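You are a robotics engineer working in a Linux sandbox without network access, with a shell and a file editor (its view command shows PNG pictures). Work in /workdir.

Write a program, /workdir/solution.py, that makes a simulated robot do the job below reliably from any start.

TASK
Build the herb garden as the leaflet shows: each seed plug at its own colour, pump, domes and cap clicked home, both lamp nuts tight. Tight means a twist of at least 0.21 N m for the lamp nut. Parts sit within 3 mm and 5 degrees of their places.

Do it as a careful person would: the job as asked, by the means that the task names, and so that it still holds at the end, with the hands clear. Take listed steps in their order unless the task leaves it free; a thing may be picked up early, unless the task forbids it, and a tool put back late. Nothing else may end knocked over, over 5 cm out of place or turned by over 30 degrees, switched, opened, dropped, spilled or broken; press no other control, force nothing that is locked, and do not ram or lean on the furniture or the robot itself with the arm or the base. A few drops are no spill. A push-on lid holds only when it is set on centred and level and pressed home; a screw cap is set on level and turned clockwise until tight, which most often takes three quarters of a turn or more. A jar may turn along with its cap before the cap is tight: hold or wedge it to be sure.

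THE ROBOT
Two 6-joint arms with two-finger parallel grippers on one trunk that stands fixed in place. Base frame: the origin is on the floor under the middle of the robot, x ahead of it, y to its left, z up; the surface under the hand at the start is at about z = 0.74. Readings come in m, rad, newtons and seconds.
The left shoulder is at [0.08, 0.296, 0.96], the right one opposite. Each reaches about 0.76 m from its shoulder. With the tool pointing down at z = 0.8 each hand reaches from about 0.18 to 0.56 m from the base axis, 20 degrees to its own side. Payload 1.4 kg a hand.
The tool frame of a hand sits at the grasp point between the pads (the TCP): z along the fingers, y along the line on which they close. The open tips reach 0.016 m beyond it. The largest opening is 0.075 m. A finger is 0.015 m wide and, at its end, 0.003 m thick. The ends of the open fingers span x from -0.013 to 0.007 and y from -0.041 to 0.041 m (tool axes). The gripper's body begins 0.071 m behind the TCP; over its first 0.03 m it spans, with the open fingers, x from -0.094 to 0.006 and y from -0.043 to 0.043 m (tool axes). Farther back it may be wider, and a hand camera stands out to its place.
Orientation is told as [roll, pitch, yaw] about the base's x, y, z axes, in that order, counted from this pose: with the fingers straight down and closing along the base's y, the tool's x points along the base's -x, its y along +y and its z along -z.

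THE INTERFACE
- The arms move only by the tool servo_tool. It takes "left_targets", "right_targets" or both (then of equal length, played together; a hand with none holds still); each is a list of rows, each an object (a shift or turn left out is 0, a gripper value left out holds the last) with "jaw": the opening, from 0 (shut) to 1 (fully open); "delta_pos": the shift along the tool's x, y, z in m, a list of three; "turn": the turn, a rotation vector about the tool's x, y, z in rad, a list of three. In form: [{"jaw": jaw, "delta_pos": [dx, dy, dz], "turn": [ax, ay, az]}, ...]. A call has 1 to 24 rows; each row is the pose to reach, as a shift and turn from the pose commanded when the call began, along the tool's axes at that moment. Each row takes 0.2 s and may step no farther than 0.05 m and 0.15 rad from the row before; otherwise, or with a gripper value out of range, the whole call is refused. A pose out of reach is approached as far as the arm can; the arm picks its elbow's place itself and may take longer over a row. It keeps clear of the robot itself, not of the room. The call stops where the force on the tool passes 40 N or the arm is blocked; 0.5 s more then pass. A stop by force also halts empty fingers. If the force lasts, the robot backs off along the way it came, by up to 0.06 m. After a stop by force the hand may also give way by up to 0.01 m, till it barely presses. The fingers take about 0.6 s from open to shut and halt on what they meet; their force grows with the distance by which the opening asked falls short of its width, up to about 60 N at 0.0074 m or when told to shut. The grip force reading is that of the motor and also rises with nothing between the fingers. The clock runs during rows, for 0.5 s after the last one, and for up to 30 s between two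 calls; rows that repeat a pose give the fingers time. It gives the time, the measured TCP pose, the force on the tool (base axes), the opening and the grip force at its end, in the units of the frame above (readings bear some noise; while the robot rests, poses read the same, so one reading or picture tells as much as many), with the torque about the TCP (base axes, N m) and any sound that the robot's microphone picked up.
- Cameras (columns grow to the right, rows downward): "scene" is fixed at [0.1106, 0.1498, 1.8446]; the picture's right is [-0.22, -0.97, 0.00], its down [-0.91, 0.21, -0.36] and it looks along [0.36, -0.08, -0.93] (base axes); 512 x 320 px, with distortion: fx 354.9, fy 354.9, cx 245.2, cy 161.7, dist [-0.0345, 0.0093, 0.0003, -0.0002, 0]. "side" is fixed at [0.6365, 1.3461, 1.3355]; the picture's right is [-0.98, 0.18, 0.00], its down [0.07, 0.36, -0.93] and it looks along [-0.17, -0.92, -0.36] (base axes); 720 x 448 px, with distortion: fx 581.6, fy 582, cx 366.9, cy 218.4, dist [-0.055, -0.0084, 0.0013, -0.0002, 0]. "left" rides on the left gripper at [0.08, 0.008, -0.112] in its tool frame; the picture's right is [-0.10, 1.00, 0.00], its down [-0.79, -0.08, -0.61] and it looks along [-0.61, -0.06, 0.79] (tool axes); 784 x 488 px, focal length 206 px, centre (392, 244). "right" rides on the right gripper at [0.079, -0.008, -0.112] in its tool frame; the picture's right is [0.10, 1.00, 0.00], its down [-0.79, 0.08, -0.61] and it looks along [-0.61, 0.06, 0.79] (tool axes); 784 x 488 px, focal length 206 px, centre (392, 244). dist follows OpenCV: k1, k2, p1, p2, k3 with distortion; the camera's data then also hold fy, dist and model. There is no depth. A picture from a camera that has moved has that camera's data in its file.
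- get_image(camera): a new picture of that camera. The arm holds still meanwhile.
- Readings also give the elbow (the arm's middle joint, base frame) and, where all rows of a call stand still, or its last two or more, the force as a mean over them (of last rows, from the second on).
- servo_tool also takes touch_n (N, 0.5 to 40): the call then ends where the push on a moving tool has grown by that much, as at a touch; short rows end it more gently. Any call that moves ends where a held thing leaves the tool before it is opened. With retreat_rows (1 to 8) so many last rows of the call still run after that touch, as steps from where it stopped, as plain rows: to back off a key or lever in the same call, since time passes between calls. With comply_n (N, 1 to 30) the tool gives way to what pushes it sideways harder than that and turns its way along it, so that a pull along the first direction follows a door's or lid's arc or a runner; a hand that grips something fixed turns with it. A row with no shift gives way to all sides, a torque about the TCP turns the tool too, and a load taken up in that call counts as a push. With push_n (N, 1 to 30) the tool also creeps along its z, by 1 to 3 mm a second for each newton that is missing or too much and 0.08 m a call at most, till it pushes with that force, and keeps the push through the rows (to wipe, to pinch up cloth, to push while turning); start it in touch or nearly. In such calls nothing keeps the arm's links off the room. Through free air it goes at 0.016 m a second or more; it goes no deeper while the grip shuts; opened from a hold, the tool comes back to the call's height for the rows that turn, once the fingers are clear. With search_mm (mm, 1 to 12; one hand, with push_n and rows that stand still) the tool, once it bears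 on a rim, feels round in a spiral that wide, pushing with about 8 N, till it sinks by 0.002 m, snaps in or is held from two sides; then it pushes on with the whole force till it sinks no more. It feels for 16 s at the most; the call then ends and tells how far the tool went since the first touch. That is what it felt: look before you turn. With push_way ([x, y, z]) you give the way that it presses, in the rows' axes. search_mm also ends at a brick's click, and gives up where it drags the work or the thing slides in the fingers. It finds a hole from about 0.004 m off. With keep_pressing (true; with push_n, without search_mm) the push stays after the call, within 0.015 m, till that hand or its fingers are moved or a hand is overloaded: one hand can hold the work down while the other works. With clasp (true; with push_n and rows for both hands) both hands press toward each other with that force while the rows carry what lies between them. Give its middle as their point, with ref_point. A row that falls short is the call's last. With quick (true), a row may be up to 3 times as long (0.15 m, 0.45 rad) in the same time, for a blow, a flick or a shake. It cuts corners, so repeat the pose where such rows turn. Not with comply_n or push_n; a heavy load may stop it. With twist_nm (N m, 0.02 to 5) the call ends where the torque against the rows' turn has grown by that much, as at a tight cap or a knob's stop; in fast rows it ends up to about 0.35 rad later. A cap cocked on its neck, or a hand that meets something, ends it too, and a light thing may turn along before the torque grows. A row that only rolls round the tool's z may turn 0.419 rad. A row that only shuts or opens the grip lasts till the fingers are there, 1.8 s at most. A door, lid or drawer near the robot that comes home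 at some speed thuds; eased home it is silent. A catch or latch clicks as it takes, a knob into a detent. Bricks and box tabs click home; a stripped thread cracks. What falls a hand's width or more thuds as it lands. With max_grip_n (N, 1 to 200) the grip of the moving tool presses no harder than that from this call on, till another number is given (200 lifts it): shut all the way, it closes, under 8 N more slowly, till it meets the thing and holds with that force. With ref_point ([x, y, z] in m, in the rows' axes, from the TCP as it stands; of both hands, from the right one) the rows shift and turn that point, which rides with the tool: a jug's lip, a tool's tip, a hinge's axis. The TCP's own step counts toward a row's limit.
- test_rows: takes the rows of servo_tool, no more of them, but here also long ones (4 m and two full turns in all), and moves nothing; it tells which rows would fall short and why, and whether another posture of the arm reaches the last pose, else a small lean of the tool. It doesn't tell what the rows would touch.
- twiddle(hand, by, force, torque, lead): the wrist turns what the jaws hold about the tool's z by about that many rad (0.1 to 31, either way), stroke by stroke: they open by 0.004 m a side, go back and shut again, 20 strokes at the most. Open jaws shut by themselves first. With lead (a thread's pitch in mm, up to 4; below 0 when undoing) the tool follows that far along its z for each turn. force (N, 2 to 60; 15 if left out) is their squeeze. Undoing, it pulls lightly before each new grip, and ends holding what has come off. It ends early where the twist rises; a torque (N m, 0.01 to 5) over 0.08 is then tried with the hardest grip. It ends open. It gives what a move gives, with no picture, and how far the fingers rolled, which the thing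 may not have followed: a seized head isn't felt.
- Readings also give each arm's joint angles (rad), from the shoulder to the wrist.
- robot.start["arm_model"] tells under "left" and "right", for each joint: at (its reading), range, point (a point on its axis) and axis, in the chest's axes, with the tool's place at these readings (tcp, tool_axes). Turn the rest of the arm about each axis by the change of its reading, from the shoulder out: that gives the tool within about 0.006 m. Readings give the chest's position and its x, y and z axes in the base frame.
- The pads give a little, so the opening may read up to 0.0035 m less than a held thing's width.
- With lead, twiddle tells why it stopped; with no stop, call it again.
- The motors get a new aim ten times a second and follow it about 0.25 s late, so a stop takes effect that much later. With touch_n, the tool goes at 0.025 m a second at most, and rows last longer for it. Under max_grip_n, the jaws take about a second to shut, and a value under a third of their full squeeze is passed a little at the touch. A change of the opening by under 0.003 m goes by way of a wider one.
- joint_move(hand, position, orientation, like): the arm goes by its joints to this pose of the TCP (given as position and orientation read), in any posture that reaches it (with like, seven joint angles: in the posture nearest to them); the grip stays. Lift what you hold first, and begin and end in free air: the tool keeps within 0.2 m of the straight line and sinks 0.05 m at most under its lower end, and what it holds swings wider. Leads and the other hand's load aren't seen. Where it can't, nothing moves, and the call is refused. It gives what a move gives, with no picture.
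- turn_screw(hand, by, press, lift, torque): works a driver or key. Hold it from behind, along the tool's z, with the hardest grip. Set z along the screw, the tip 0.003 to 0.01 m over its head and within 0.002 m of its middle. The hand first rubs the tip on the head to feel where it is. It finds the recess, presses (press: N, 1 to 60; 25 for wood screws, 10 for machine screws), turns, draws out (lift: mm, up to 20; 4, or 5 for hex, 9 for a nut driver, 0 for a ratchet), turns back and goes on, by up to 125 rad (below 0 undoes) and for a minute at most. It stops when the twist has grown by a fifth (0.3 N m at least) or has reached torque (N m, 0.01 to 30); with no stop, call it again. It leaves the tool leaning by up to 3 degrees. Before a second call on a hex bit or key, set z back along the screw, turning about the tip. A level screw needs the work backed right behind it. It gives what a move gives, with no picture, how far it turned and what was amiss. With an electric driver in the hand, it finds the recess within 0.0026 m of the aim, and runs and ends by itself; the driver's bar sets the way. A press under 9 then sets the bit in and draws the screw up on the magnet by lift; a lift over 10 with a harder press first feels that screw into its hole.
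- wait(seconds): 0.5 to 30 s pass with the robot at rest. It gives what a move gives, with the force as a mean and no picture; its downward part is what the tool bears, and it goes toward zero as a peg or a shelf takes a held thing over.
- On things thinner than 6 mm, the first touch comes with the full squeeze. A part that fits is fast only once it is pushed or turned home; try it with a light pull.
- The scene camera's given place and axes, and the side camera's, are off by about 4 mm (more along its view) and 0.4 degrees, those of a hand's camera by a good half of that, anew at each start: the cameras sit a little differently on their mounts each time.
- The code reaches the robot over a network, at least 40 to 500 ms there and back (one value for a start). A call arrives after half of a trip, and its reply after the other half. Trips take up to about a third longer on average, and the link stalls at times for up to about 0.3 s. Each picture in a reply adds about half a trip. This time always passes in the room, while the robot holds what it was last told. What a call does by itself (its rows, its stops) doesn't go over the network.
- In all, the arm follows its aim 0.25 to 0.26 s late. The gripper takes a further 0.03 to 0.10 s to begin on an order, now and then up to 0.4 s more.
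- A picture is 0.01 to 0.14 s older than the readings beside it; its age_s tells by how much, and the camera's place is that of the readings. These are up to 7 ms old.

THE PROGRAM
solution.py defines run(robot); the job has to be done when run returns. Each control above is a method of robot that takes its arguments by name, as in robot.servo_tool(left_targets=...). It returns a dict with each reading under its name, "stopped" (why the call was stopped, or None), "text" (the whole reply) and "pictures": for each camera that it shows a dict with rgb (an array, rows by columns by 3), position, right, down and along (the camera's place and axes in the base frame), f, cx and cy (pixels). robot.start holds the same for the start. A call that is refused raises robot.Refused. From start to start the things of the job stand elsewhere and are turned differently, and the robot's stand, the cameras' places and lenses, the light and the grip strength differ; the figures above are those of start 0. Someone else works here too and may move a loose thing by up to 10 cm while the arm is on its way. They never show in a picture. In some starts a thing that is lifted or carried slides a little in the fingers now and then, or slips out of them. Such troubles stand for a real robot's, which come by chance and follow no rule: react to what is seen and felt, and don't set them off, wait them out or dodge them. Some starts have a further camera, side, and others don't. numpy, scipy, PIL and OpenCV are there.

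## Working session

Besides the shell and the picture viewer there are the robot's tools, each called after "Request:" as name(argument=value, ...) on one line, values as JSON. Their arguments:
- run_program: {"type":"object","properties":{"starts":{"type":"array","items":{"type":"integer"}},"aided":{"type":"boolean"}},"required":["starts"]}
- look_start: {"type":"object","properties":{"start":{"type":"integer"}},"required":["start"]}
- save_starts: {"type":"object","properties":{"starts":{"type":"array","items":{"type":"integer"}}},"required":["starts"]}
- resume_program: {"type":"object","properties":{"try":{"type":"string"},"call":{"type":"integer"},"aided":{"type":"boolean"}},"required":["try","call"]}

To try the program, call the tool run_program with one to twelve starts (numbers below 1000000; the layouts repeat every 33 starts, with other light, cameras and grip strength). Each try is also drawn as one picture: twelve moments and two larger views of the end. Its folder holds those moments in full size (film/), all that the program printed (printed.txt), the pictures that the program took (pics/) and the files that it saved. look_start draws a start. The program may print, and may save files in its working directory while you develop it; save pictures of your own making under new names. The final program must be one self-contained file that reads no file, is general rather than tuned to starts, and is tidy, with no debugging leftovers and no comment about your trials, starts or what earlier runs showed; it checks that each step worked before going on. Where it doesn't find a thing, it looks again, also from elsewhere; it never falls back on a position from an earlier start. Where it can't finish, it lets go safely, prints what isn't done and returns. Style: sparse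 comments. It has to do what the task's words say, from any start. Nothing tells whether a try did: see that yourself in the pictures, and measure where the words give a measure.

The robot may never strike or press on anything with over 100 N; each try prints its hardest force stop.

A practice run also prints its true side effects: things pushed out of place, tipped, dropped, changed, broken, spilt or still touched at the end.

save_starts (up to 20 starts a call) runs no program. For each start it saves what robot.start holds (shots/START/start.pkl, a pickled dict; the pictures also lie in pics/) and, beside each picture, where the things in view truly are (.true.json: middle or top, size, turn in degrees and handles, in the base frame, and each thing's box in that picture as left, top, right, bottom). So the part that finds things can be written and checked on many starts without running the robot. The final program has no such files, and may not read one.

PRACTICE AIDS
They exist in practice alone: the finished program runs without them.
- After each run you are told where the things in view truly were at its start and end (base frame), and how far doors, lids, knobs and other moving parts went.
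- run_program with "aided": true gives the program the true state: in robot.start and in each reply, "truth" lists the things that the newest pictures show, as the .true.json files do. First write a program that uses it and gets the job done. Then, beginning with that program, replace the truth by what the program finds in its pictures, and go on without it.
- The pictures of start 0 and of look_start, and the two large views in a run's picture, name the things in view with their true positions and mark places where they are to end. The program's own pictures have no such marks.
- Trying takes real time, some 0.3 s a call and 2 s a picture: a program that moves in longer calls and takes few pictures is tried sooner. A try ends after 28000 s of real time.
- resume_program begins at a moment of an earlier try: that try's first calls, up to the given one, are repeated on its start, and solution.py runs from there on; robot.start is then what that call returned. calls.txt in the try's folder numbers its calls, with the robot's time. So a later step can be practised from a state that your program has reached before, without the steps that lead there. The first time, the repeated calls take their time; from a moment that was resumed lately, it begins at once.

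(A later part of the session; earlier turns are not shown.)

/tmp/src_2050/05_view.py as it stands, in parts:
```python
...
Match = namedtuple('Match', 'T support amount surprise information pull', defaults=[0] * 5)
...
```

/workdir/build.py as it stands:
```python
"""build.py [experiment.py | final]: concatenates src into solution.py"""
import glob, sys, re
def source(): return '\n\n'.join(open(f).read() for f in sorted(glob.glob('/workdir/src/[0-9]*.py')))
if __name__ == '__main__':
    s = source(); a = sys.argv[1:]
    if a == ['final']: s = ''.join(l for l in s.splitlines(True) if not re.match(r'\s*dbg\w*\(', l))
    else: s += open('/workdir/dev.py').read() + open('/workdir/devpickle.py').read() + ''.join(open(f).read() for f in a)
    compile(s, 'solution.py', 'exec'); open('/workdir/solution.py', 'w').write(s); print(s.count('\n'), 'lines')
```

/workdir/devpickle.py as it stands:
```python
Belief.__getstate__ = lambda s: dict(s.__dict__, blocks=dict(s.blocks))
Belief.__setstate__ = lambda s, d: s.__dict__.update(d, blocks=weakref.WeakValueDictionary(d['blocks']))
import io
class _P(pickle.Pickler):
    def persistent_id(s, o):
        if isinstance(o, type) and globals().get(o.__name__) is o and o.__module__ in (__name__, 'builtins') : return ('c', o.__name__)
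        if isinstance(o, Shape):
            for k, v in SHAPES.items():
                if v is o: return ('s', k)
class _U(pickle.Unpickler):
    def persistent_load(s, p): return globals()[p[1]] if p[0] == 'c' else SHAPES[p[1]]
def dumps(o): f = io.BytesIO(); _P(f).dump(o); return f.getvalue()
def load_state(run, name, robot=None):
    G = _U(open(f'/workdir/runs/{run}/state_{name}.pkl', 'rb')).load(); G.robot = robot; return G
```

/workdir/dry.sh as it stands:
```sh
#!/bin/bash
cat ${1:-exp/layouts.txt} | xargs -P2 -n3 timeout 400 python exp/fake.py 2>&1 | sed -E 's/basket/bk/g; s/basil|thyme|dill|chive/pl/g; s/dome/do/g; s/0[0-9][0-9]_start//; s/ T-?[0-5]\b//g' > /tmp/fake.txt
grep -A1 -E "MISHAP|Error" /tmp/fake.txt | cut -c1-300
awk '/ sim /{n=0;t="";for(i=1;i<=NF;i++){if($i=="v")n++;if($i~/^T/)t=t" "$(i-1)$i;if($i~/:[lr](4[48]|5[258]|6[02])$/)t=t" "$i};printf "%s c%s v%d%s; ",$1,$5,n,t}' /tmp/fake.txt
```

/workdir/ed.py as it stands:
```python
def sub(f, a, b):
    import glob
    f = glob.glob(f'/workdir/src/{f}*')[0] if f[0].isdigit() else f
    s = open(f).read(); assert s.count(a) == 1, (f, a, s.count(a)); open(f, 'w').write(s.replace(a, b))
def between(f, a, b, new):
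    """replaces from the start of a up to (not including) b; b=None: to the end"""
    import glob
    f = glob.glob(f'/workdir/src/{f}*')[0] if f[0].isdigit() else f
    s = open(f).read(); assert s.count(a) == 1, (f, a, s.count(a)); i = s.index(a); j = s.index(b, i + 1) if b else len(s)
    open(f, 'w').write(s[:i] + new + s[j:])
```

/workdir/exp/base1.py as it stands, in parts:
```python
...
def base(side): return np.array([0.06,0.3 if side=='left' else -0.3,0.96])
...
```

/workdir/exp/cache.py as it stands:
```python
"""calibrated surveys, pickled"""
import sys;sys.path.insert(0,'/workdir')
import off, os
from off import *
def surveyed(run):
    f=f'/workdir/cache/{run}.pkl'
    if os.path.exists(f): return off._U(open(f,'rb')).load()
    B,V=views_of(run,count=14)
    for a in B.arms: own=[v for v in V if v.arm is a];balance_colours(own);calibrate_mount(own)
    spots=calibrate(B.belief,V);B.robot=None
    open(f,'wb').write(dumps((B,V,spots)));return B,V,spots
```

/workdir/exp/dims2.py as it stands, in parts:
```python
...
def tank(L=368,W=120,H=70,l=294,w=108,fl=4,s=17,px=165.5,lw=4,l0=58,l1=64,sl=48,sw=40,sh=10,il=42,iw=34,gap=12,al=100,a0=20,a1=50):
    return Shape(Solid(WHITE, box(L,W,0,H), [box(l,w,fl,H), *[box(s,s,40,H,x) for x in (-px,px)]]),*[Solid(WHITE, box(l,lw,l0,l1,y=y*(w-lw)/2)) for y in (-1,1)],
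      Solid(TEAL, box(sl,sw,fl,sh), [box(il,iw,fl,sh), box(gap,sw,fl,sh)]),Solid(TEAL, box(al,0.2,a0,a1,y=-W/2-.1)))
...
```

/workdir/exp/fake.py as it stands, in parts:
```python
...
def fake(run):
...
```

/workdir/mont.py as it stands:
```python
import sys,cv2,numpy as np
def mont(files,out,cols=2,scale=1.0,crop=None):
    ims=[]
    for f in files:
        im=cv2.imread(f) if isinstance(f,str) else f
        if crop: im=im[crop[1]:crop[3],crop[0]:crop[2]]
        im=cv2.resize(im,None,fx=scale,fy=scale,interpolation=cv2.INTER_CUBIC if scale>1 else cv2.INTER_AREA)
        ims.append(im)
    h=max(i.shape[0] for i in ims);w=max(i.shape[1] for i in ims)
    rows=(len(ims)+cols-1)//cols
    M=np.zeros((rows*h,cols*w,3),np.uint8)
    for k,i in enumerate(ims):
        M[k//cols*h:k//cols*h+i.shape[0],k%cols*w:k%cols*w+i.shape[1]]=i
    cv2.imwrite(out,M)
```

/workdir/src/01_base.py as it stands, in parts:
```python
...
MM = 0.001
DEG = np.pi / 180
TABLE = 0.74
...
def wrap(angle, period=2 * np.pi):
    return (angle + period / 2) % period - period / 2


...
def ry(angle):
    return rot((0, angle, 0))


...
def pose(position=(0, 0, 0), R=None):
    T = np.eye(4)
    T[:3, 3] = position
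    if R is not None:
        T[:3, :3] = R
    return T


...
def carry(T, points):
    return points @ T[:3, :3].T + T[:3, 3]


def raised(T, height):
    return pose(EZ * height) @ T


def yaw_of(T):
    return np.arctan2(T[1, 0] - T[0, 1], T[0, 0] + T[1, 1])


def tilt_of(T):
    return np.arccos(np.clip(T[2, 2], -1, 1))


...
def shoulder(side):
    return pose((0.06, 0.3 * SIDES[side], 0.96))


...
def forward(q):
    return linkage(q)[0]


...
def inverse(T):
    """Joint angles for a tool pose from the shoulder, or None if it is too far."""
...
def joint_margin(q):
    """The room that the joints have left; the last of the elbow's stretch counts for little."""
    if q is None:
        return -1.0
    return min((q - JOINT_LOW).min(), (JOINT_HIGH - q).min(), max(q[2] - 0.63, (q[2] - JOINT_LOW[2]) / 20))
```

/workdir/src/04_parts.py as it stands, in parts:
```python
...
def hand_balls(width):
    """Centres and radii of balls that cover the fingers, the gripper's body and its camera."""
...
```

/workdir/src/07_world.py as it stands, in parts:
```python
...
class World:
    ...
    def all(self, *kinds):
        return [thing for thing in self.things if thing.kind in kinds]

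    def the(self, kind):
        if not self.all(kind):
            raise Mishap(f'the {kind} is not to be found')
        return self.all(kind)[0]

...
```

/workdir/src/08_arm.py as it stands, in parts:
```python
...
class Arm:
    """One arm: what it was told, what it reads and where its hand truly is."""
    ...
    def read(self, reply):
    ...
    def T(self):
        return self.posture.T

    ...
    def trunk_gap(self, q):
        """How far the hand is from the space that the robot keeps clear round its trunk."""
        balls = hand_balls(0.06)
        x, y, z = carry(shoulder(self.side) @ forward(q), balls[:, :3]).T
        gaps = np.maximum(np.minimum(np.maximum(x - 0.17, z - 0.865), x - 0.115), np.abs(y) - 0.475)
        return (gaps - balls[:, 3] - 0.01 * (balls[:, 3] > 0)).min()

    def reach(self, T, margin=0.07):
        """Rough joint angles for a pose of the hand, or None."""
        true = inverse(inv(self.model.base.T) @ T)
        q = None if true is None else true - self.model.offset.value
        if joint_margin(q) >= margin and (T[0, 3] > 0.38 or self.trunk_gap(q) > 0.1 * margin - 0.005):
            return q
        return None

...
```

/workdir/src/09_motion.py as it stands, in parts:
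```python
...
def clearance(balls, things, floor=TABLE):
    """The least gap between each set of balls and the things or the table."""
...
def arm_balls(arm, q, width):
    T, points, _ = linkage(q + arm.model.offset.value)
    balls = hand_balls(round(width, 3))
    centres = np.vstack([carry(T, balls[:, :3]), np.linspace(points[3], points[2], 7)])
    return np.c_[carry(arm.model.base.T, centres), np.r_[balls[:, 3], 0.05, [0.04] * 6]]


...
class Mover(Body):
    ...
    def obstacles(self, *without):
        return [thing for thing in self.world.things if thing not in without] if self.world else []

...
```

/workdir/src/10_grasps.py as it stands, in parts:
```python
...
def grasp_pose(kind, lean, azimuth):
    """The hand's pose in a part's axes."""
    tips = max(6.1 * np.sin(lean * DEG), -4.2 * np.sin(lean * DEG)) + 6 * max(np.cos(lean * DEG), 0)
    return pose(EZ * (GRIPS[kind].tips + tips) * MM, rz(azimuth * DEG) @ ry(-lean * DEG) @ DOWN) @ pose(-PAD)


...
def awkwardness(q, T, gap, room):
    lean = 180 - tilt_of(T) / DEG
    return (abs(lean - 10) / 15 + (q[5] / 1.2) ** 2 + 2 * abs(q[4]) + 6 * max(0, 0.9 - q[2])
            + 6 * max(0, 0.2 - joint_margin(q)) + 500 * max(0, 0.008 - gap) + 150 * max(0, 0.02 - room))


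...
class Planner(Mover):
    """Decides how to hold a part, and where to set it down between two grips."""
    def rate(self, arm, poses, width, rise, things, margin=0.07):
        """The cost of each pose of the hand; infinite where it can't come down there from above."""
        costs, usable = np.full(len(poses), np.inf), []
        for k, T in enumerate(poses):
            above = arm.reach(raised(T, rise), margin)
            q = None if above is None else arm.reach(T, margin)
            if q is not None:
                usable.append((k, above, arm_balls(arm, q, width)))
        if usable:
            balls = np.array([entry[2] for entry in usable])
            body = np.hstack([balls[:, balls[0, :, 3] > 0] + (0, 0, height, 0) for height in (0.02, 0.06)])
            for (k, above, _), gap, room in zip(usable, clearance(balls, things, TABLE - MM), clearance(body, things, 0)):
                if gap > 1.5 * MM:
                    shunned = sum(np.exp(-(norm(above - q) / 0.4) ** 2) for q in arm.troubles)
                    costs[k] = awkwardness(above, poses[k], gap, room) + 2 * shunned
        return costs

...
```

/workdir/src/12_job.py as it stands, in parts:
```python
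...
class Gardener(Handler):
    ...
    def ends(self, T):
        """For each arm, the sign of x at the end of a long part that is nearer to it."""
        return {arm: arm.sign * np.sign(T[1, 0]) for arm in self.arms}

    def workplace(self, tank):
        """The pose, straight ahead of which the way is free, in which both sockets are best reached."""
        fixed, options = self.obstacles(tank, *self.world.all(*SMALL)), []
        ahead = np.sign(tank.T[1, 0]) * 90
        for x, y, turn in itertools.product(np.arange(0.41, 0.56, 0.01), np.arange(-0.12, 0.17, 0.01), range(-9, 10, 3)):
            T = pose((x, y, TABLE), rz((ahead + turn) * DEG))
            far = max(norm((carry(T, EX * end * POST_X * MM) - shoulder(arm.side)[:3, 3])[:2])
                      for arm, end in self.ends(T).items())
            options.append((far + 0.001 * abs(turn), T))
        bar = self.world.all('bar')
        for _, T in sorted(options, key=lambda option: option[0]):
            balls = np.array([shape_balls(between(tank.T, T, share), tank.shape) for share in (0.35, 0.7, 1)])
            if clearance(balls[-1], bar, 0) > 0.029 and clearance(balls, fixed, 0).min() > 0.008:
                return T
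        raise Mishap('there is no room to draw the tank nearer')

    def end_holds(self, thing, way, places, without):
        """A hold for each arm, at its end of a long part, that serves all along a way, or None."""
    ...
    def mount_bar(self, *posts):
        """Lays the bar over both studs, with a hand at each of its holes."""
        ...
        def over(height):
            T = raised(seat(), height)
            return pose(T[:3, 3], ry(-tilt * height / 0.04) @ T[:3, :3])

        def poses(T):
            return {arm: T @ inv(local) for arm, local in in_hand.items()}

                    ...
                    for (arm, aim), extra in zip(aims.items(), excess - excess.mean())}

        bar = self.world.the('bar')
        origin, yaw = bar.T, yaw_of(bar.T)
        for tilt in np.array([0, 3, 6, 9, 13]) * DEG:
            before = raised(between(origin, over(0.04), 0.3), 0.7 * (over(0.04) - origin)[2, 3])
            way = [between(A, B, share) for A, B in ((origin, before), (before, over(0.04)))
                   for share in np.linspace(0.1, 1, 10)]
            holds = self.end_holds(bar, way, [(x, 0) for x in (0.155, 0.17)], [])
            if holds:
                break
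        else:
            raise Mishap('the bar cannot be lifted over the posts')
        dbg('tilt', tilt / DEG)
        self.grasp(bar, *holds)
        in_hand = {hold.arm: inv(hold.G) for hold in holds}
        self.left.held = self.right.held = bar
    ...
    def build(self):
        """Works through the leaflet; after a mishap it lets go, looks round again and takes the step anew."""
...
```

```bash
cd /workdir; cat exp/fake.py; grep -E "start(108|116|124|127)" exp/layouts.txt; sed -n 95,174p src/01_base.py
```

```text
"""dry run of the plans with a perfect robot and no pictures"""
import sys;sys.path[:0]=['/workdir','/workdir/exp']
import off
from off import *
from cache import surveyed
class Fake(Gardener):
    t=0
    def play(s,ways,width=None,**o):
        s.t+=0.9+0.2*max(map(len,ways.values()))
        for a,w in ways.items():
            a.q=a.aim=w[-1];a.posture=Posture(a.model,a.q,np.zeros(6),a.posture)
            if width is not None: a.width=width or s.want;a.squeeze=60
        return True
    def press(s,*a): super().press(*a);s.clicked=True
    def gap_under(s,a,n): return 0
    def stroke(s,n,g): off.dbg('swing',[len(x) for x in g.values()]);s.want=0.03;return dict.fromkeys(super().stroke(n,g),1)
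    def grasp(s,t,*h): s.want=h[0].width;super().grasp(t,*h)
    def look(s,arm,*things): s.t+=0.5;return [Match(t.T,1,100) for t in things]
    def survey(s): pass
    def resurvey(s,*a): s.world.changed=False;off.dbg('swing','RESURVEY')
    def picture(s,a): pass
    def let_go(s): raise
Arm.lead=lambda s,w:list(w);Arm.friction=lambda s,q,w:w*1e-9;Arm.pushing=lambda s,q,f,p:q
def fake(run):
    f=f'/workdir/cache/w{run}.pkl'
    if run>'027' and os.path.exists(f'/workdir/runs/{run}/state_survey.pkl'): G=load_state(run,'survey')
    else:
        if not os.path.exists(f):
            G,V,spots=surveyed(run);G.world=World(G.belief,V);G.world.survey(V,spots);open(f,'wb').write(dumps(G))
        G=off._U(open(f,'rb')).load()
    G.__class__=Fake;G.done={};G.world.changed=False;G.clicked=False
    G.world.lost,G.world.misgivings,G.world.expected=set(),[],None
    for a in G.arms: a.drag=np.array([a.FRICTION]*2);a.adrift=False
    return G
if os.environ.get('MODE')=='A':
    _st=list(leaflet());_k=[s.name for s in _st].index('post 1');off.leaflet=lambda:_st[:3]+_st[_k:]
    _sp=Planner.spots;Planner.spots=lambda s,t,*a:(p for p in _sp(s,t,*a) if t.kind=='deck' or p[2]<TABLE+0.01)
if __name__=='__main__':
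  v='-v' in sys.argv
  for run in [a for a in sys.argv[1:] if a!='-v']:
    log=[];off.dbg=lambda *a:(log.append(a),v and print(*a));off.fit=fit;G=fake(run);t0=time.process_time();off.fit=lambda v,T,*a:Match(raised(T,0.005),1)
    try: G.build()
    except Mishap as e:
        import traceback;print('MISHAP',e,[f'{f.name}:{f.lineno}' for f in traceback.extract_tb(e.__traceback__)][1:])
    print(run,'sim %.0f cpu %.0f'%(G.t,time.process_time()-t0),*[l[1][:2] for l in log if l[0]=='tank goal'],' '.join({'pick':lambda:f'{l[1]}:{l[2][0]}{l[4]}','set down':lambda:'v','swing':lambda:f's{l[1]}','end holds':lambda:str(l[1]),'tight route':lambda:'T%.0f'%(l[1]*1000)}.get(l[0])() for l in log if l[0] in('swing','end holds','pick','set down','tight route')))
024_start108
024_start116
025_start124
025_start127
    return np.arccos(np.clip(T[2, 2], -1, 1))


def adjoint(T):
    A = np.zeros((6, 6))
    A[:3, :3] = A[3:, 3:] = T[:3, :3]
    A[:3, 3:] = cross(T[:3, 3], T[:3, :3].T).T
    return A


# ---------------------------------------------------------------- kinematics

SIDES = {'left': 1, 'right': -1}
UPPER_ARM, FOREARM, WRIST = 0.264, np.array([0.245, 0, 0.06]), 0.074
STRAIGHT = np.arctan2(FOREARM[2], FOREARM[0])
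TCP = np.array([0.044, 0, 0.1663])
JOINT_LOW = np.array([-2.4, -1.45, 0.52, -1.51, -1.51, -2.03])
JOINT_HIGH = np.array([2.4, 2.0, 2.95, 1.51, 1.51, 2.03])


def shoulder(side):
    return pose((0.06, 0.3 * SIDES[side], 0.96))


def linkage(q):
    """Tool pose, joint points and joint axes, all from the shoulder."""
    A = rz(q[0])
    P = A @ ry(q[1] + q[2] + q[3] - np.pi)
    R = P @ rx(q[4]) @ rz(q[5]) @ DOWN
    points = np.cumsum([np.zeros(3), 0.02 * A[:, 0], A @ ry(q[1])[:, 2] * UPPER_ARM,
                        A @ ry(q[1] + q[2] - np.pi / 2) @ FOREARM, -WRIST * P[:, 2], np.zeros(3)], axis=0)
    axes = np.array([EZ, A[:, 1], A[:, 1], A[:, 1], P[:, 0], -R[:, 2]])
    return pose(points[5] + R @ TCP, R), points, axes


def forward(q):
    return linkage(q)[0]


def levers(q, point=(0, 0, 0)):
    """How each joint shifts and turns a point that rides with the tool."""
    T, points, axes = linkage(q)
    return np.c_[cross(axes, carry(T, np.array(point)) - points), axes].T


def folded(x, z, pitch):
    """The three parallel joints for a wrist this far out and up and a pitch of the hand, or None."""
    fore = np.hypot(FOREARM[0], FOREARM[2])
    c = (x * x + z * z - UPPER_ARM ** 2 - fore ** 2) / (2 * UPPER_ARM * fore)
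    if abs(c) > 1:
        return None
    bend = np.arccos(c)
    lift = np.arctan2(x, z) - np.arctan2(fore * np.sin(bend), UPPER_ARM + fore * c)
    elbow = bend + STRAIGHT
    return lift, elbow, pitch + np.pi - lift - elbow


def inverse(T):
    """Joint angles for a tool pose from the shoulder, or None if it is too far."""
    w = T[:3, 3] - T[:3, :3] @ TCP
    azimuth = np.arctan2(w[1], w[0])
    M = rz(-azimuth) @ T[:3, :3] @ DOWN
    pitch = np.arctan2(M[0, 2], M[2, 2])
    middle = folded(np.hypot(w[0], w[1]) - 0.02 + WRIST * np.sin(pitch), w[2] + WRIST * np.cos(pitch), pitch)
    return middle and np.array([azimuth, *middle, -np.arcsin(M[1, 2]), np.arctan2(M[1, 0], M[1, 1])])


def lifted(q, height, inward=0):
    """The posture in which the wrist is this much higher and nearer, and drawn in further if need be."""
    x, _, z = linkage(q * (0, 1, 1, 1, 1, 1))[1][3] - 0.02 * EX
    z, reach = min(z + height, max(z, 0.32)), max(0.46, np.hypot(x, z))
    middle = folded(min(max(x - inward, min(x, 0.15)), np.sqrt(reach ** 2 - z ** 2)), z, q[1:4].sum() - np.pi)
    return np.clip([q[0], *middle, *q[4:]], JOINT_LOW, JOINT_HIGH)


def joint_margin(q):
    """The room that the joints have left; the last of the elbow's stretch counts for little."""
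    if q is None:
        return -1.0
    return min((q - JOINT_LOW).min(), (JOINT_HIGH - q).min(), max(q[2] - 0.63, (q[2] - JOINT_LOW[2]) / 20))
```

```bash
cd /workdir; (timeout 300 python exp/fake.py -v 024_start108 | tail -14) & (timeout 300 python exp/fake.py -v 024_start116 | tail -14 > /tmp/o116); wait; cat /tmp/o116; timeout 100 python exp/top.py 025_start124 | tail -3
```

```text
  in seat [ 413.9966 -119.0603  -70.4646] [-0.0001 -0.0001]
pick dome right lean 10 cost 0.0 [ 0.3324 -0.2539  0.74  ]
  approach [0. 0. 0.]
gripped dome [0.0] spare 26
  in hand [0. 0. 0. 0. 0. 0.]
set down dome [ 0.2657 -0.0577  0.7558]
MISHAP in hand a pose is out of reach
set down dome [ 0.2657 -0.0577  0.7558]
MISHAP in hand a pose is out of reach
set down dome [ 0.2657 -0.0577  0.7558]
MISHAP in hand a pose is out of reach
MISHAP basil dome a pose is out of reach
MISHAP a pose is out of reach ['build:387', 'build:376', 'fit:328', 'deliver:296', 'set_down:167', 'lower:144', 'approach:53', 'glide:136', 'line:96', 'solve:85']
024_start108 sim 467 cpu 7 [0.41 0.05] [10, 10] basil:r10 v pump:l10 v cap:l10 v nut:l10 v nut:r10 v pump:l10 deck:l10 basket:l10 basket:l50 basket:l10 basket:l20 basil:l10 thyme:r30 dill:r10 chive:r10 dome:r10 v v v
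  in seat [-0. -0. -0.] [0. 0.]
  in seat [0. 0. 0.] [0. 0.]
end holds [10, 10]
tilt 9.0
tight route -0.0007235781168581402 25
  approach [ 0. -0.  0.] [0. 0. 0.]
gripped bar [0.0, 0.0] spare 14
  approach [ 0. -0.  0.] [-0. -0.  0.]
  line up seen [-0.0066  0.0022] turn 0.00 tilt [-0.     -7.1811] height 7.2
  line up seen [0.0597 0.0196] turn 0.00 tilt [-0.     -7.1811] height 7.2
  sunk 7.6
MISHAP lamp bar a pose is out of reach
MISHAP a pose is out of reach ['build:387', 'build:376', 'mount_bar:181', 'glide:136', 'line:96', 'solve:85']
024_start116 sim 801 cpu 17 [ 0.51 -0.  ] [30, 30] basket:l10 v pump:l10 v cap:l20 v nut:r20 v T-0 nut:r20 v T-2 T-7 pump:l20 deck:l30 basket:l10 basket:l20 basket:l30 basket:l40 basil:r40 thyme:r40 dill:r57 chive:r20 dome:r10 v dome:l10 dome:r20 T-1 v dome:l20 dome:r40 T-8 v T-3 dome:r20 T-0 dome:r10 cap:l20 T-2 post:r20 v post:l40 post:r40 [10, 10] T-1
025_start124 the bar cannot be lifted over the posts
```

View /workdir/v/b.png

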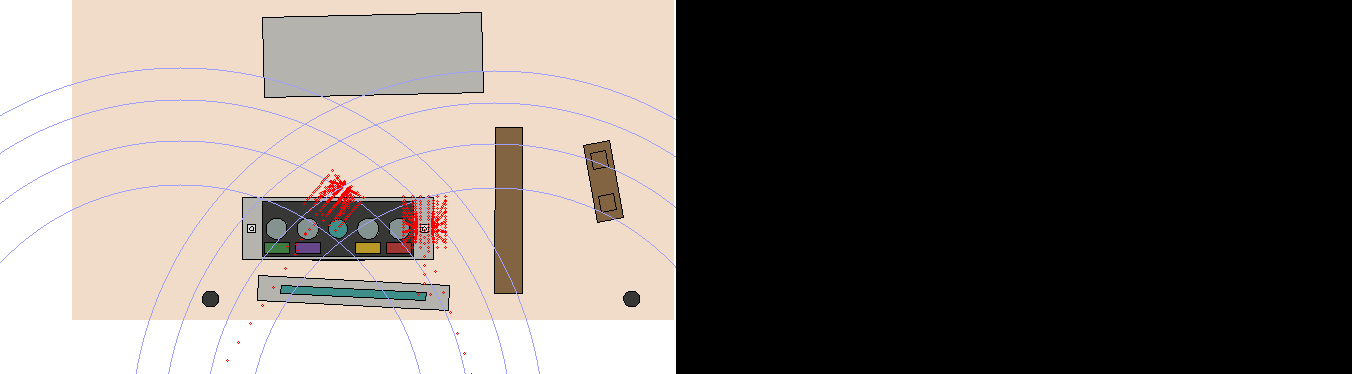

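```bash
cd /workdir; cat > /tmp/t1.py <<'E'
import sys;sys.path[:0]=['/workdir','/workdir/exp']
from fake import *
import off
run=sys.argv[1]
off.dbg=lambda *a:None
G=fake(run);off.fit=lambda v,T,*a:Match(raised(T,0.005),1)
_s=Arm.solve
def solve(a,T):
    try: return _s(a,T)
    except Mishap:
        true=inverse(inv(a.model.base.T)@T);q=None if true is None else true-a.model.offset.value
        print(a.side,T[:3,3],q,joint_margin(q),None if q is None else a.trunk_gap(q));raise
Arm.solve=solve
try:G.build()
except Mishap as e:
    print(e);open(f'/tmp/G{run}.pkl','wb').write(dumps(G)) if 0 else 0
    bar=G.world.the('bar');print(bar.T[:3,3],yaw_of(bar.T)/DEG,G.world.the('tank').T[:3,3])
    if 'lifted' in str(e):
        _r=Planner.rate
        def rate(s,arm,poses,*a):
            c=_r(s,arm,poses,*a)
            if len(poses)==20:
                qs=[inverse(inv(arm.model.base.T)@T) for T in poses]
                print(arm.side,round(180-tilt_of(poses[0])/DEG),''.join('.' if x<np.inf else ('R' if q is None or joint_margin(q-arm.model.offset.value)<0.04 else 'T' if arm.reach(T,0.04) is None else 'C') for x,q,T in zip(c,qs,poses)))
            return c
        Planner.rate=rate
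        try:G.mount_bar(G.done['post 1'],G.done['post 2'])
        except Mishap:pass
E
(timeout 200 python /tmp/t1.py 024_start108 | tail -4; timeout 200 python /tmp/t1.py 024_start116 | tail -4) & timeout 200 python /tmp/t1.py 025_start124 > /tmp/o124; wait; cat /tmp/o124
```

```text
right [ 0.2648 -0.0586  0.7847] [ 0.8882  0.4218  2.1418  0.3591 -0.0144 -0.076 ] 0.8081920700397798 -0.006177835144710632
right [ 0.2648 -0.0586  0.7847] [ 0.8882  0.4218  2.1418  0.3591 -0.0144 -0.076 ] 0.8081920700397798 -0.006177835144710632
a pose is out of reach
[0.2515 0.0615 0.74  ] 96.78868190961671 [0.41 0.05 0.74]
right [ 0.5089 -0.1712  0.9595] [0.31   0.8329 0.7276 1.5233 0.115  1.218 ] -0.013284767441746226 0.2756706741737094
a pose is out of reach
[0.3637 0.044  0.74  ] 99.1793444884281 [ 0.51 -0.    0.74]
the bar cannot be lifted over the posts
[ 0.3367 -0.0299  0.7397] 87.09196713668827 [ 0.46 -0.    0.74]
```

```bash
cd /workdir; cat > /tmp/t2.py <<'E'
import sys;sys.path[:0]=['/workdir','/workdir/exp']
from fake import *
import off
off.dbg=lambda *a:None
rows=[]
for run in open('exp/layouts.txt').read().split():
    G=fake(run);W=G.world;bar=W.the('bar');tank=W.the('tank');goal=G.workplace(tank)
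    near=[(t.kind[:4],int(t.T[0,3]*100),int(t.T[1,3]*100)) for t in W.things if t is not bar and t.T[0,3]<bar.T[0,3]+0.02 and abs(t.T[1,3]-bar.T[1,3])<0.25]
    rows.append((goal[0,3],'%s bar %.3f %.3f %3.0f tank %.2f %.2f goal %.2f %.2f %3.0f low %.2f %s'%(run[9:],*bar.T[:2,3],wrap(yaw_of(bar.T)-np.pi/2,np.pi)/DEG,*tank.T[:2,3],*goal[:2,3],wrap(yaw_of(goal)-np.pi/2,np.pi)/DEG,W.bounds[0][0],near)))
for _,r in sorted(rows):print(r)
E
timeout 250 python /tmp/t2.py; sed -n 1,103p src/04_parts.py
```

```text
108 bar 0.252 0.061   7 tank 0.53 0.05 goal 0.41 0.05  -6 low 0.21 []
111 bar 0.247 -0.085  -3 tank 0.50 -0.04 goal 0.41 -0.04   6 low 0.26 []
119 bar 0.267 0.032  -1 tank 0.55 0.00 goal 0.41 -0.00   0 low 0.24 [('chiv', 27, -20)]
125 bar 0.281 -0.035   0 tank 0.52 -0.04 goal 0.41 -0.00   0 low 0.25 []
128 bar 0.292 0.039  -1 tank 0.52 0.01 goal 0.41 -0.00   0 low 0.26 []
130 bar 0.279 -0.070  -0 tank 0.55 -0.05 goal 0.41 -0.04   3 low 0.23 []
71 bar 0.294 -0.023  -3 tank 0.53 -0.01 goal 0.41 0.01  -3 low 0.24 []
8 bar 0.241 0.008  -1 tank 0.54 0.01 goal 0.41 -0.00   0 low 0.23 []
1 bar 0.295 -0.031   2 tank 0.60 0.00 goal 0.42 -0.00   0 low 0.26 []
121 bar 0.297 -0.082   1 tank 0.59 -0.04 goal 0.42 -0.00   0 low 0.25 [('chiv', 25, -30)]
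122 bar 0.300 -0.032  -2 tank 0.52 -0.03 goal 0.42 -0.00   0 low 0.24 []
3 bar 0.305 0.013  -0 tank 0.59 0.03 goal 0.42 -0.00   0 low 0.26 []
35 bar 0.300 0.005   1 tank 0.52 -0.02 goal 0.42 -0.00   0 low 0.26 []
4 bar 0.291 -0.095   0 tank 0.54 -0.08 goal 0.42 -0.05   3 low 0.24 []
112 bar 0.309 -0.039  -1 tank 0.55 -0.02 goal 0.43 -0.01   0 low 0.25 []
115 bar 0.310 0.039   2 tank 0.58 0.03 goal 0.43 -0.00   0 low 0.27 []
129 bar 0.307 -0.005   1 tank 0.51 -0.00 goal 0.43 -0.00   0 low 0.26 []
131 bar 0.307 0.014  -2 tank 0.53 0.06 goal 0.43 -0.00   0 low 0.26 [('chiv', 32, -22)]
178 bar 0.308 -0.039  -1 tank 0.55 -0.03 goal 0.43 -0.01   0 low 0.25 []
72 bar 0.305 0.001   2 tank 0.57 -0.02 goal 0.43 -0.00   0 low 0.27 []
0 bar 0.316 0.062  -4 tank 0.56 0.07 goal 0.44 0.06  -6 low 0.25 []
21 bar 0.315 -0.033  -1 tank 0.54 -0.03 goal 0.44 -0.00   0 low 0.24 []
110 bar 0.314 -0.046  -6 tank 0.52 -0.05 goal 0.45 -0.02   0 low 0.24 []
126 bar 0.333 -0.102  -0 tank 0.63 -0.09 goal 0.45 -0.02   0 low 0.29 []
117 bar 0.326 0.047   4 tank 0.52 0.04 goal 0.46 -0.00   0 low 0.25 [('chiv', 27, -19)]
123 bar 0.342 0.051  -4 tank 0.60 0.08 goal 0.46 0.04  -3 low 0.30 []
124 bar 0.337 -0.030  -3 tank 0.59 -0.05 goal 0.46 -0.00   0 low 0.29 [('basi', 35, -25)]
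10 bar 0.354 0.022   0 tank 0.54 0.05 goal 0.47 -0.00   0 low 0.30 []
113 bar 0.344 -0.040  -1 tank 0.57 0.01 goal 0.47 -0.00   0 low 0.29 []
118 bar 0.345 -0.044  -4 tank 0.56 0.01 goal 0.47 0.03  -3 low 0.30 []
106 bar 0.355 0.045   2 tank 0.60 0.04 goal 0.48 -0.00   0 low 0.30 []
127 bar 0.363 0.103   1 tank 0.56 0.09 goal 0.48 0.07   0 low 0.30 []
114 bar 0.369 0.158  -1 tank 0.58 0.13 goal 0.49 0.10  -3 low 0.31 [('bask', 33, 38)]
116 bar 0.364 0.044   9 tank 0.64 0.01 goal 0.51 -0.00   0 low 0.30 [('chiv', 38, -18)]
# ---------------------------------------------------------------- the kit and the hands (mm)

WOOD, WHITE, DARK, TEAL = (130, 99, 66), (180, 179, 173), (55, 55, 54), (62, 142, 138)
GLASS, SOIL, MIRROR = (132, 146, 144), (58, 48, 42), (np.nan,) * 3
HERBS = {'basil': ((62, 124, 66), -118), 'thyme': ((102, 72, 138), -58),
         'dill': ((185, 152, 42), 58), 'chive': ((160, 54, 50), 118)}
POST_X = 166
STORED = np.array([(-42, 0, 8), (42, 0, 8)]) * MM
# A finger in sections: z, x of its back edge, and y of its inner and outer face.
FINGER = np.array([(16, -3.7, 0, 2.6), (-10, -26.6, 0.8, 7.0), (-50, -62, 2.7, 23.2), (-63, -92, 3, 28)])
OPEN = 0.075


@functools.lru_cache(maxsize=200)
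def hand(width):
    """The gripper at an opening, in the tool's axes; of its edges only the outline is kept."""
    solids = [Solid(DARK, Polytope(list(itertools.product((-94, 7), (-43, 43), (-87, -56))), [])),
              Solid(DARK, Round(-215, -86, 57, x=-44))]
    for s, k in itertools.product((-1, 1), range(3)):
        corners = [(x, s * (y + width / MM / 2), z) for z, back, inner, outer in FINGER[k:k + 2]
                   for x in (back, 6.6) for y in (inner, outer)]
        solids.append(Solid(DARK, Polytope(corners, [(0, 4), (3, 7)] if k < 2 else [])))
    return Shape(*solids)


@functools.lru_cache(maxsize=200)
def hand_balls(width):
    """Centres and radii of balls that cover the fingers, the gripper's body and its camera."""
    balls = [(86.5, y, -120.7, 14.5) for y in (-11, 11)] + [(x, 0, -120, 11) for x in (10, 28, 46, 64)]
    balls += [(-44, 0, z, 40) for z in (-120, -155, -190)]
    balls += [(x, y, z, 6) for x in np.linspace(-91, 4, 7) for y in np.linspace(-40, 40, 6) for z in (-60, -84)]
    for z in (16, 11, 5, -2, -9, -16, -23, -30, -37, -44, -52):
        back, inner, outer = (np.interp(z, FINGER[::-3, 0], FINGER[::-3, k]) for k in (1, 2, 3))
        balls += [(x, s * (y + width / MM / 2), z, 0) for x in np.linspace(back, 6.6, 3 if z > 0 else 5)
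                  for y in (inner, outer) for s in (-1, 1)]
    return np.array(balls) * MM


def kit():
    bore, filler, ends = Round(30, 48.9, 27), Round(0, 22.8, 20.4), (-POST_X, POST_X)
    shapes = {
        'tank': Shape(Solid(WHITE, box(368, 119.8, 0, 69.4), [box(294, 107.6, 62, 69.4), box(294, 98, 7, 62)]
                            + [box(17, 17, 40, 69.4, x) for x in ends]),
                      Solid(TEAL, box(46, 38, 7, 13), [box(41.6, 33.6, 7, 13), box(13, 38, 7, 13)]),
                      Solid(TEAL, box(100, 0.2, 20.8, 51, y=-60))),
        'deck': Shape(Solid(DARK, box(291.6, 106, 0, 4.5), [Round(0, 4.5, 31, x=x) for _, x in HERBS.values()]
                            + [filler]),
                      Solid(DARK, Round(4.5, 22.8, 26.6), [filler]),
                      *[Solid(colour, box(48.4, 21.6, 4.5, 4.8, x, -37.4)) for colour, x in HERBS.values()]),
        'basket': Shape(*[Solid(WHITE, Round(*ring), [bore]) for ring in (
            (0, 35.8, 24.5, 30.4), (35.8, 38.8, 42.25), (38.8, 47, 33), (47, 48.9, 33, 31.7))], smooth=True),
        'dome': Shape(Solid(GLASS, Round(0, 28.6, 39.8)), Solid(GLASS, Round(28.6, 33.6, 39.8, 33.8))),
        'cap': Shape(Solid(TEAL, Round(0, 17.9, 35.4)), Solid(TEAL, Round(17.9, 20.8, 35.4, 31.5))),
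        'nut': Shape(Solid(DARK, Round(0, 11.4, 30.6)), Solid(DARK, Round(11.4, 15.1, 30.6, 26))),
        'pump': Shape(Solid(DARK, box(39.7, 31.7, 0, 27.6)), Solid(DARK, Round(27.6, 35.5, 7.2))),
        'bar': Shape(Solid(WHITE, box(368, 48, 0, 15.7), [Round(0, 15.7, 10, x=x) for x in ends]),
                     Solid(TEAL, box(279.4, 15.6, 15.7, 15.9))),
        'post': Shape(Solid(MIRROR, box(15.8, 15.8, 0, 149.7)), Solid(MIRROR, Round(149.7, 174.5, 7.4))),
        'rack': Shape(Solid(WOOD, box(251, 52, 6, 19.5), [Round(6, 19.5, 23.4, x=x) for x in (-90, -30, 30, 90)]),
                      Solid(WOOD, box(320, 52, 0, 6))),
        'holder': Shape(Solid(WOOD, box(150, 50, 0, 8)),
                        *[Solid(WOOD, box(30, 30, 8, 29, x), [box(18.4, 18.4, 8, 29, x)]) for x in (-42, 42)]),
        'leaflet': Shape(Solid(WHITE, Polytope([(x + d, y, z) for x, z in ((0, 0), (150, 260))
                                                for d in (0, 3) for y in (-210, 210)]))),
    }
    shapes['stand'] = Shape(*shapes['holder'].solids, *[Solid(MIRROR, body) for x in (-42, 42) for body in (
        box(15.8, 15.8, 8, 157.7, x), Round(157.7, 182.5, 7.4, x=x))])
    for herb, (colour, _) in HERBS.items():
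        shapes[herb] = Shape(Solid(SOIL, Round(0, 41.3, 18.7, 24)), Solid(colour, Round(41.3, 59, 24)))
    return shapes


SHAPES = kit()
SMALL = ('basket', 'dome', 'cap', 'nut', 'pump', *HERBS)
KINDS = ('tank', 'deck', 'bar', 'post', 'rack', *SMALL)
COUNTS = {'basket': 4, 'dome': 4, 'post': 2, 'nut': 2}
WEIGHTS = {'deck': 1.7, 'pump': 0.6, 'post': 1.0, 'bar': 1.2}
# The turn about its own z after which a part looks the same; round parts are not listed.
SYMMETRY = {'tank': 360, 'deck': 360, 'leaflet': 360, 'bar': 180, 'pump': 180, 'rack': 180, 'holder': 180,
            'stand': 180, 'post': 90}
# The turns from upright in which a part comes to rest once it has tipped over.
TIPPED = {**dict.fromkeys(HERBS, [ry(86.4 * DEG)]), **dict.fromkeys(('dome', 'cap', 'nut', 'post'), [ry(90 * DEG)]),
          'basket': [ry(76 * DEG)], 'pump': [ry(90 * DEG), rx(90 * DEG)]}


def rests(kind):
    return [np.eye(3), *TIPPED.get(kind, []), rx(np.pi)]


def resting(kind, R):
    """A part's pose on the plane z = 0, turned by R, with its middle over the origin."""
    shape = SHAPES[kind]
    return pose((*-(R @ shape.centre)[:2], -(shape.corners @ R[2]).min()), R)


def levelled(kind, T):
    """The nearest pose in which a part lies still on a level floor."""
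    ups = [R[2] for R in rests(kind)]
    if kind not in SYMMETRY:
        ups = [np.r_[unit(T[2, :2]) * norm(up[:2]), up[2]] for up in ups]
    up = max(ups, key=lambda up: up @ T[2, :3])
    middle = pose(carry(T, SHAPES[kind].centre))
    return middle @ pose(R=rot(cross(T[:3, :3] @ up, EZ))) @ inv(middle) @ T
```

```bash
cd /workdir; cat >> /tmp/t1.py <<'E'
        for arm,end in G.ends(bar.T).items():
          for az in (0,180):
            for lean in range(-30,51,10):
                T=bar.T@pose((end*0.155,0,0))@grasp_pose('bar',lean,az);q=arm.reach(T);ab=arm.reach(raised(T,0.03))
                if q is None or ab is None: continue
                b=arm_balls(arm,q,0.062)
                print(arm.side,az,lean,'floor %.1f'%(clearance(b,[],TABLE-MM)/MM),[(t.kind,round(clearance(b,[t],0)/MM,1)) for t in G.obstacles(bar) if clearance(b,[t],0)<0.01])
E
timeout 200 python /tmp/t1.py 025_start124
```

```text
the bar cannot be lifted over the posts
[ 0.3367 -0.0299  0.7397] 87.09196713668827 [ 0.46 -0.    0.74]
left 0 -30 floor 3.7 [('deck', np.float64(5.7)), ('tank', np.float64(-2.1)), ('nut', np.float64(3.8))]
left 0 -20 floor 3.7 [('deck', np.float64(6.3)), ('tank', np.float64(-2.7))]
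left 0 -10 floor 3.7 [('deck', np.float64(5.7)), ('tank', np.float64(-2.3))]
left 0 0 floor 3.7 [('deck', np.float64(6.3)), ('tank', np.float64(0.1))]
left 180 -30 floor 3.7 [('deck', np.float64(8.3)), ('tank', np.float64(1.4))]
left 180 -20 floor 3.7 [('deck', np.float64(7.8)), ('tank', np.float64(0.9))]
left 180 -10 floor 3.7 [('deck', np.float64(7.3)), ('tank', np.float64(1.5))]
left 180 0 floor 3.7 [('deck', np.float64(6.7)), ('tank', np.float64(1.3))]
left 180 10 floor 3.7 [('deck', np.float64(6.2)), ('tank', np.float64(0.2))]
left 180 20 floor 3.7 [('deck', np.float64(5.7)), ('tank', np.float64(-1.2))]
left 180 30 floor 3.7 [('deck', np.float64(6.2)), ('tank', np.float64(-1.7))]
left 180 40 floor 3.7 [('deck', np.float64(5.6)), ('tank', np.float64(-2.1))]
left 180 50 floor 3.7 [('deck', np.float64(8.6)), ('tank', np.float64(-2.5)), ('nut', np.float64(9.6))]
right 0 -30 floor 3.7 []
right 0 -20 floor 3.7 []
right 0 -10 floor 3.7 []
right 0 0 floor 3.7 []
right 0 10 floor 3.7 []
right 0 20 floor 3.7 []
right 0 30 floor 3.7 []
right 0 40 floor 3.7 []
right 0 50 floor 3.7 [('rack', np.float64(8.9))]
right 180 -30 floor 3.7 [('rack', np.float64(0.8))]
right 180 -20 floor 3.7 []
right 180 -10 floor 3.7 []
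right 180 0 floor 3.7 []
```

```bash
cd /workdir; cat > /tmp/e.py <<'E'
from ed import *
sub('12',"np.arange(0.41, 0.56, 0.01)","np.arange(0.41, 0.56, 0.005)")
sub('12',"clearance(balls[-1], bar, 0) > 0.029 and","clearance(balls[-1] - (0.004, 0, 0, 0), bar, 0) > 0.029 and")
sub('12',"ry(-tilt * height / 0.04)","ry(-tilt * (0.3 + 0.7 * height / 0.04))")
sub('12',"self.end_holds(bar, way, [(x, 0) for x in (0.155, 0.17)], [])","self.end_holds(bar, way + [over(0)], [(x, 0) for x in (0.155, 0.17)], self.world.all('tank', 'deck'))")
sub('08',"""        balls = hand_balls(0.06)
        x, y, z = carry(shoulder(self.side) @ forward(q), balls[:, :3]).T
""","""        T, balls = shoulder(self.side) @ forward(q), hand_balls(0.06)
        x, y, z = carry(T, balls[:, :3]).T
""")
sub('10',"""                    costs[k] = awkwardness(above, poses[k], gap, room) + 2 * shunned""",
"""                    cramped = poses[k][0, 3] < 0.33 and max(0, 0.012 - arm.trunk_gap(arm.reach(poses[k], 0)))
                    costs[k] = awkwardness(above, poses[k], gap, room) + 2 * shunned + 200 * cramped""")
E
PYTHONPATH=. python /tmp/e.py; printf "024_start108\n024_start116\n025_start124\n024_start114\n024_start106\n013_start8\n024_start111\n" > /tmp/l.txt; grep -E "start(114|106|8|111)$" exp/layouts.txt; sed -i 's/-n3/-n2/' dry.sh; time ./dry.sh /tmp/l.txt; cut -c1-40 /tmp/fake.txt; grep -o "post.*" /tmp/fake.txt
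```

```text
013_start8
024_start106
024_start111
024_start114
124 c13 v8; 114 c18 v9; 108 c13 v7 do:r20T-7; 116 c18 v10 vT-7 do:r40T-8; 111 c13 v7; 106 c15 v9; 8 c17 v9; 124 sim 877 cpu 13 [ 0.465 -0.   ] [20, 
114 sim 924 cpu 18 [0.49 0.1 ] [10, 30] 
108 sim 875 cpu 13 [0.41 0.05] [10, 10] 
116 sim 927 cpu 18 [ 0.505 -0.03 ] [30, 
111 sim 867 cpu 13 [ 0.41 -0.04] [10, 10
106 sim 902 cpu 15 [ 0.48 -0.  ] [20, 20
8 sim 923 cpu 17 [ 0.41 -0.  ] [10, 10] 
post:r40 v post:l50 post:r20 [10, -10] nut:l10 nut:r20 s[22, 22]
post:r10 v post:l40 post:r30 [-10, 20] nut:l20 nut:r30 s[20, 17]
post:r10 v post:l50 post:r10 [10, 10] nut:l10 nut:r10 s[23, 24]
post:r20 v post:l40 post:r40 [10, -20] nut:l20 nut:r20 s[20, 19]
post:r10 v post:l10 post:r20 [10, -10] nut:l10 nut:r10 s[25, 21]
post:r40 v post:l30 post:r50 [20, -20] nut:l20 nut:r20 s[21, 20]
post:r10 v post:l10 post:r10 [10, 10] nut:l10 nut:r10 s[23, 23]
real	1m4.606s
user	1m48.853s
sys	0m0.413s
```

```bash
cd /workdir; python build.py
```

```text
2598 lines
```

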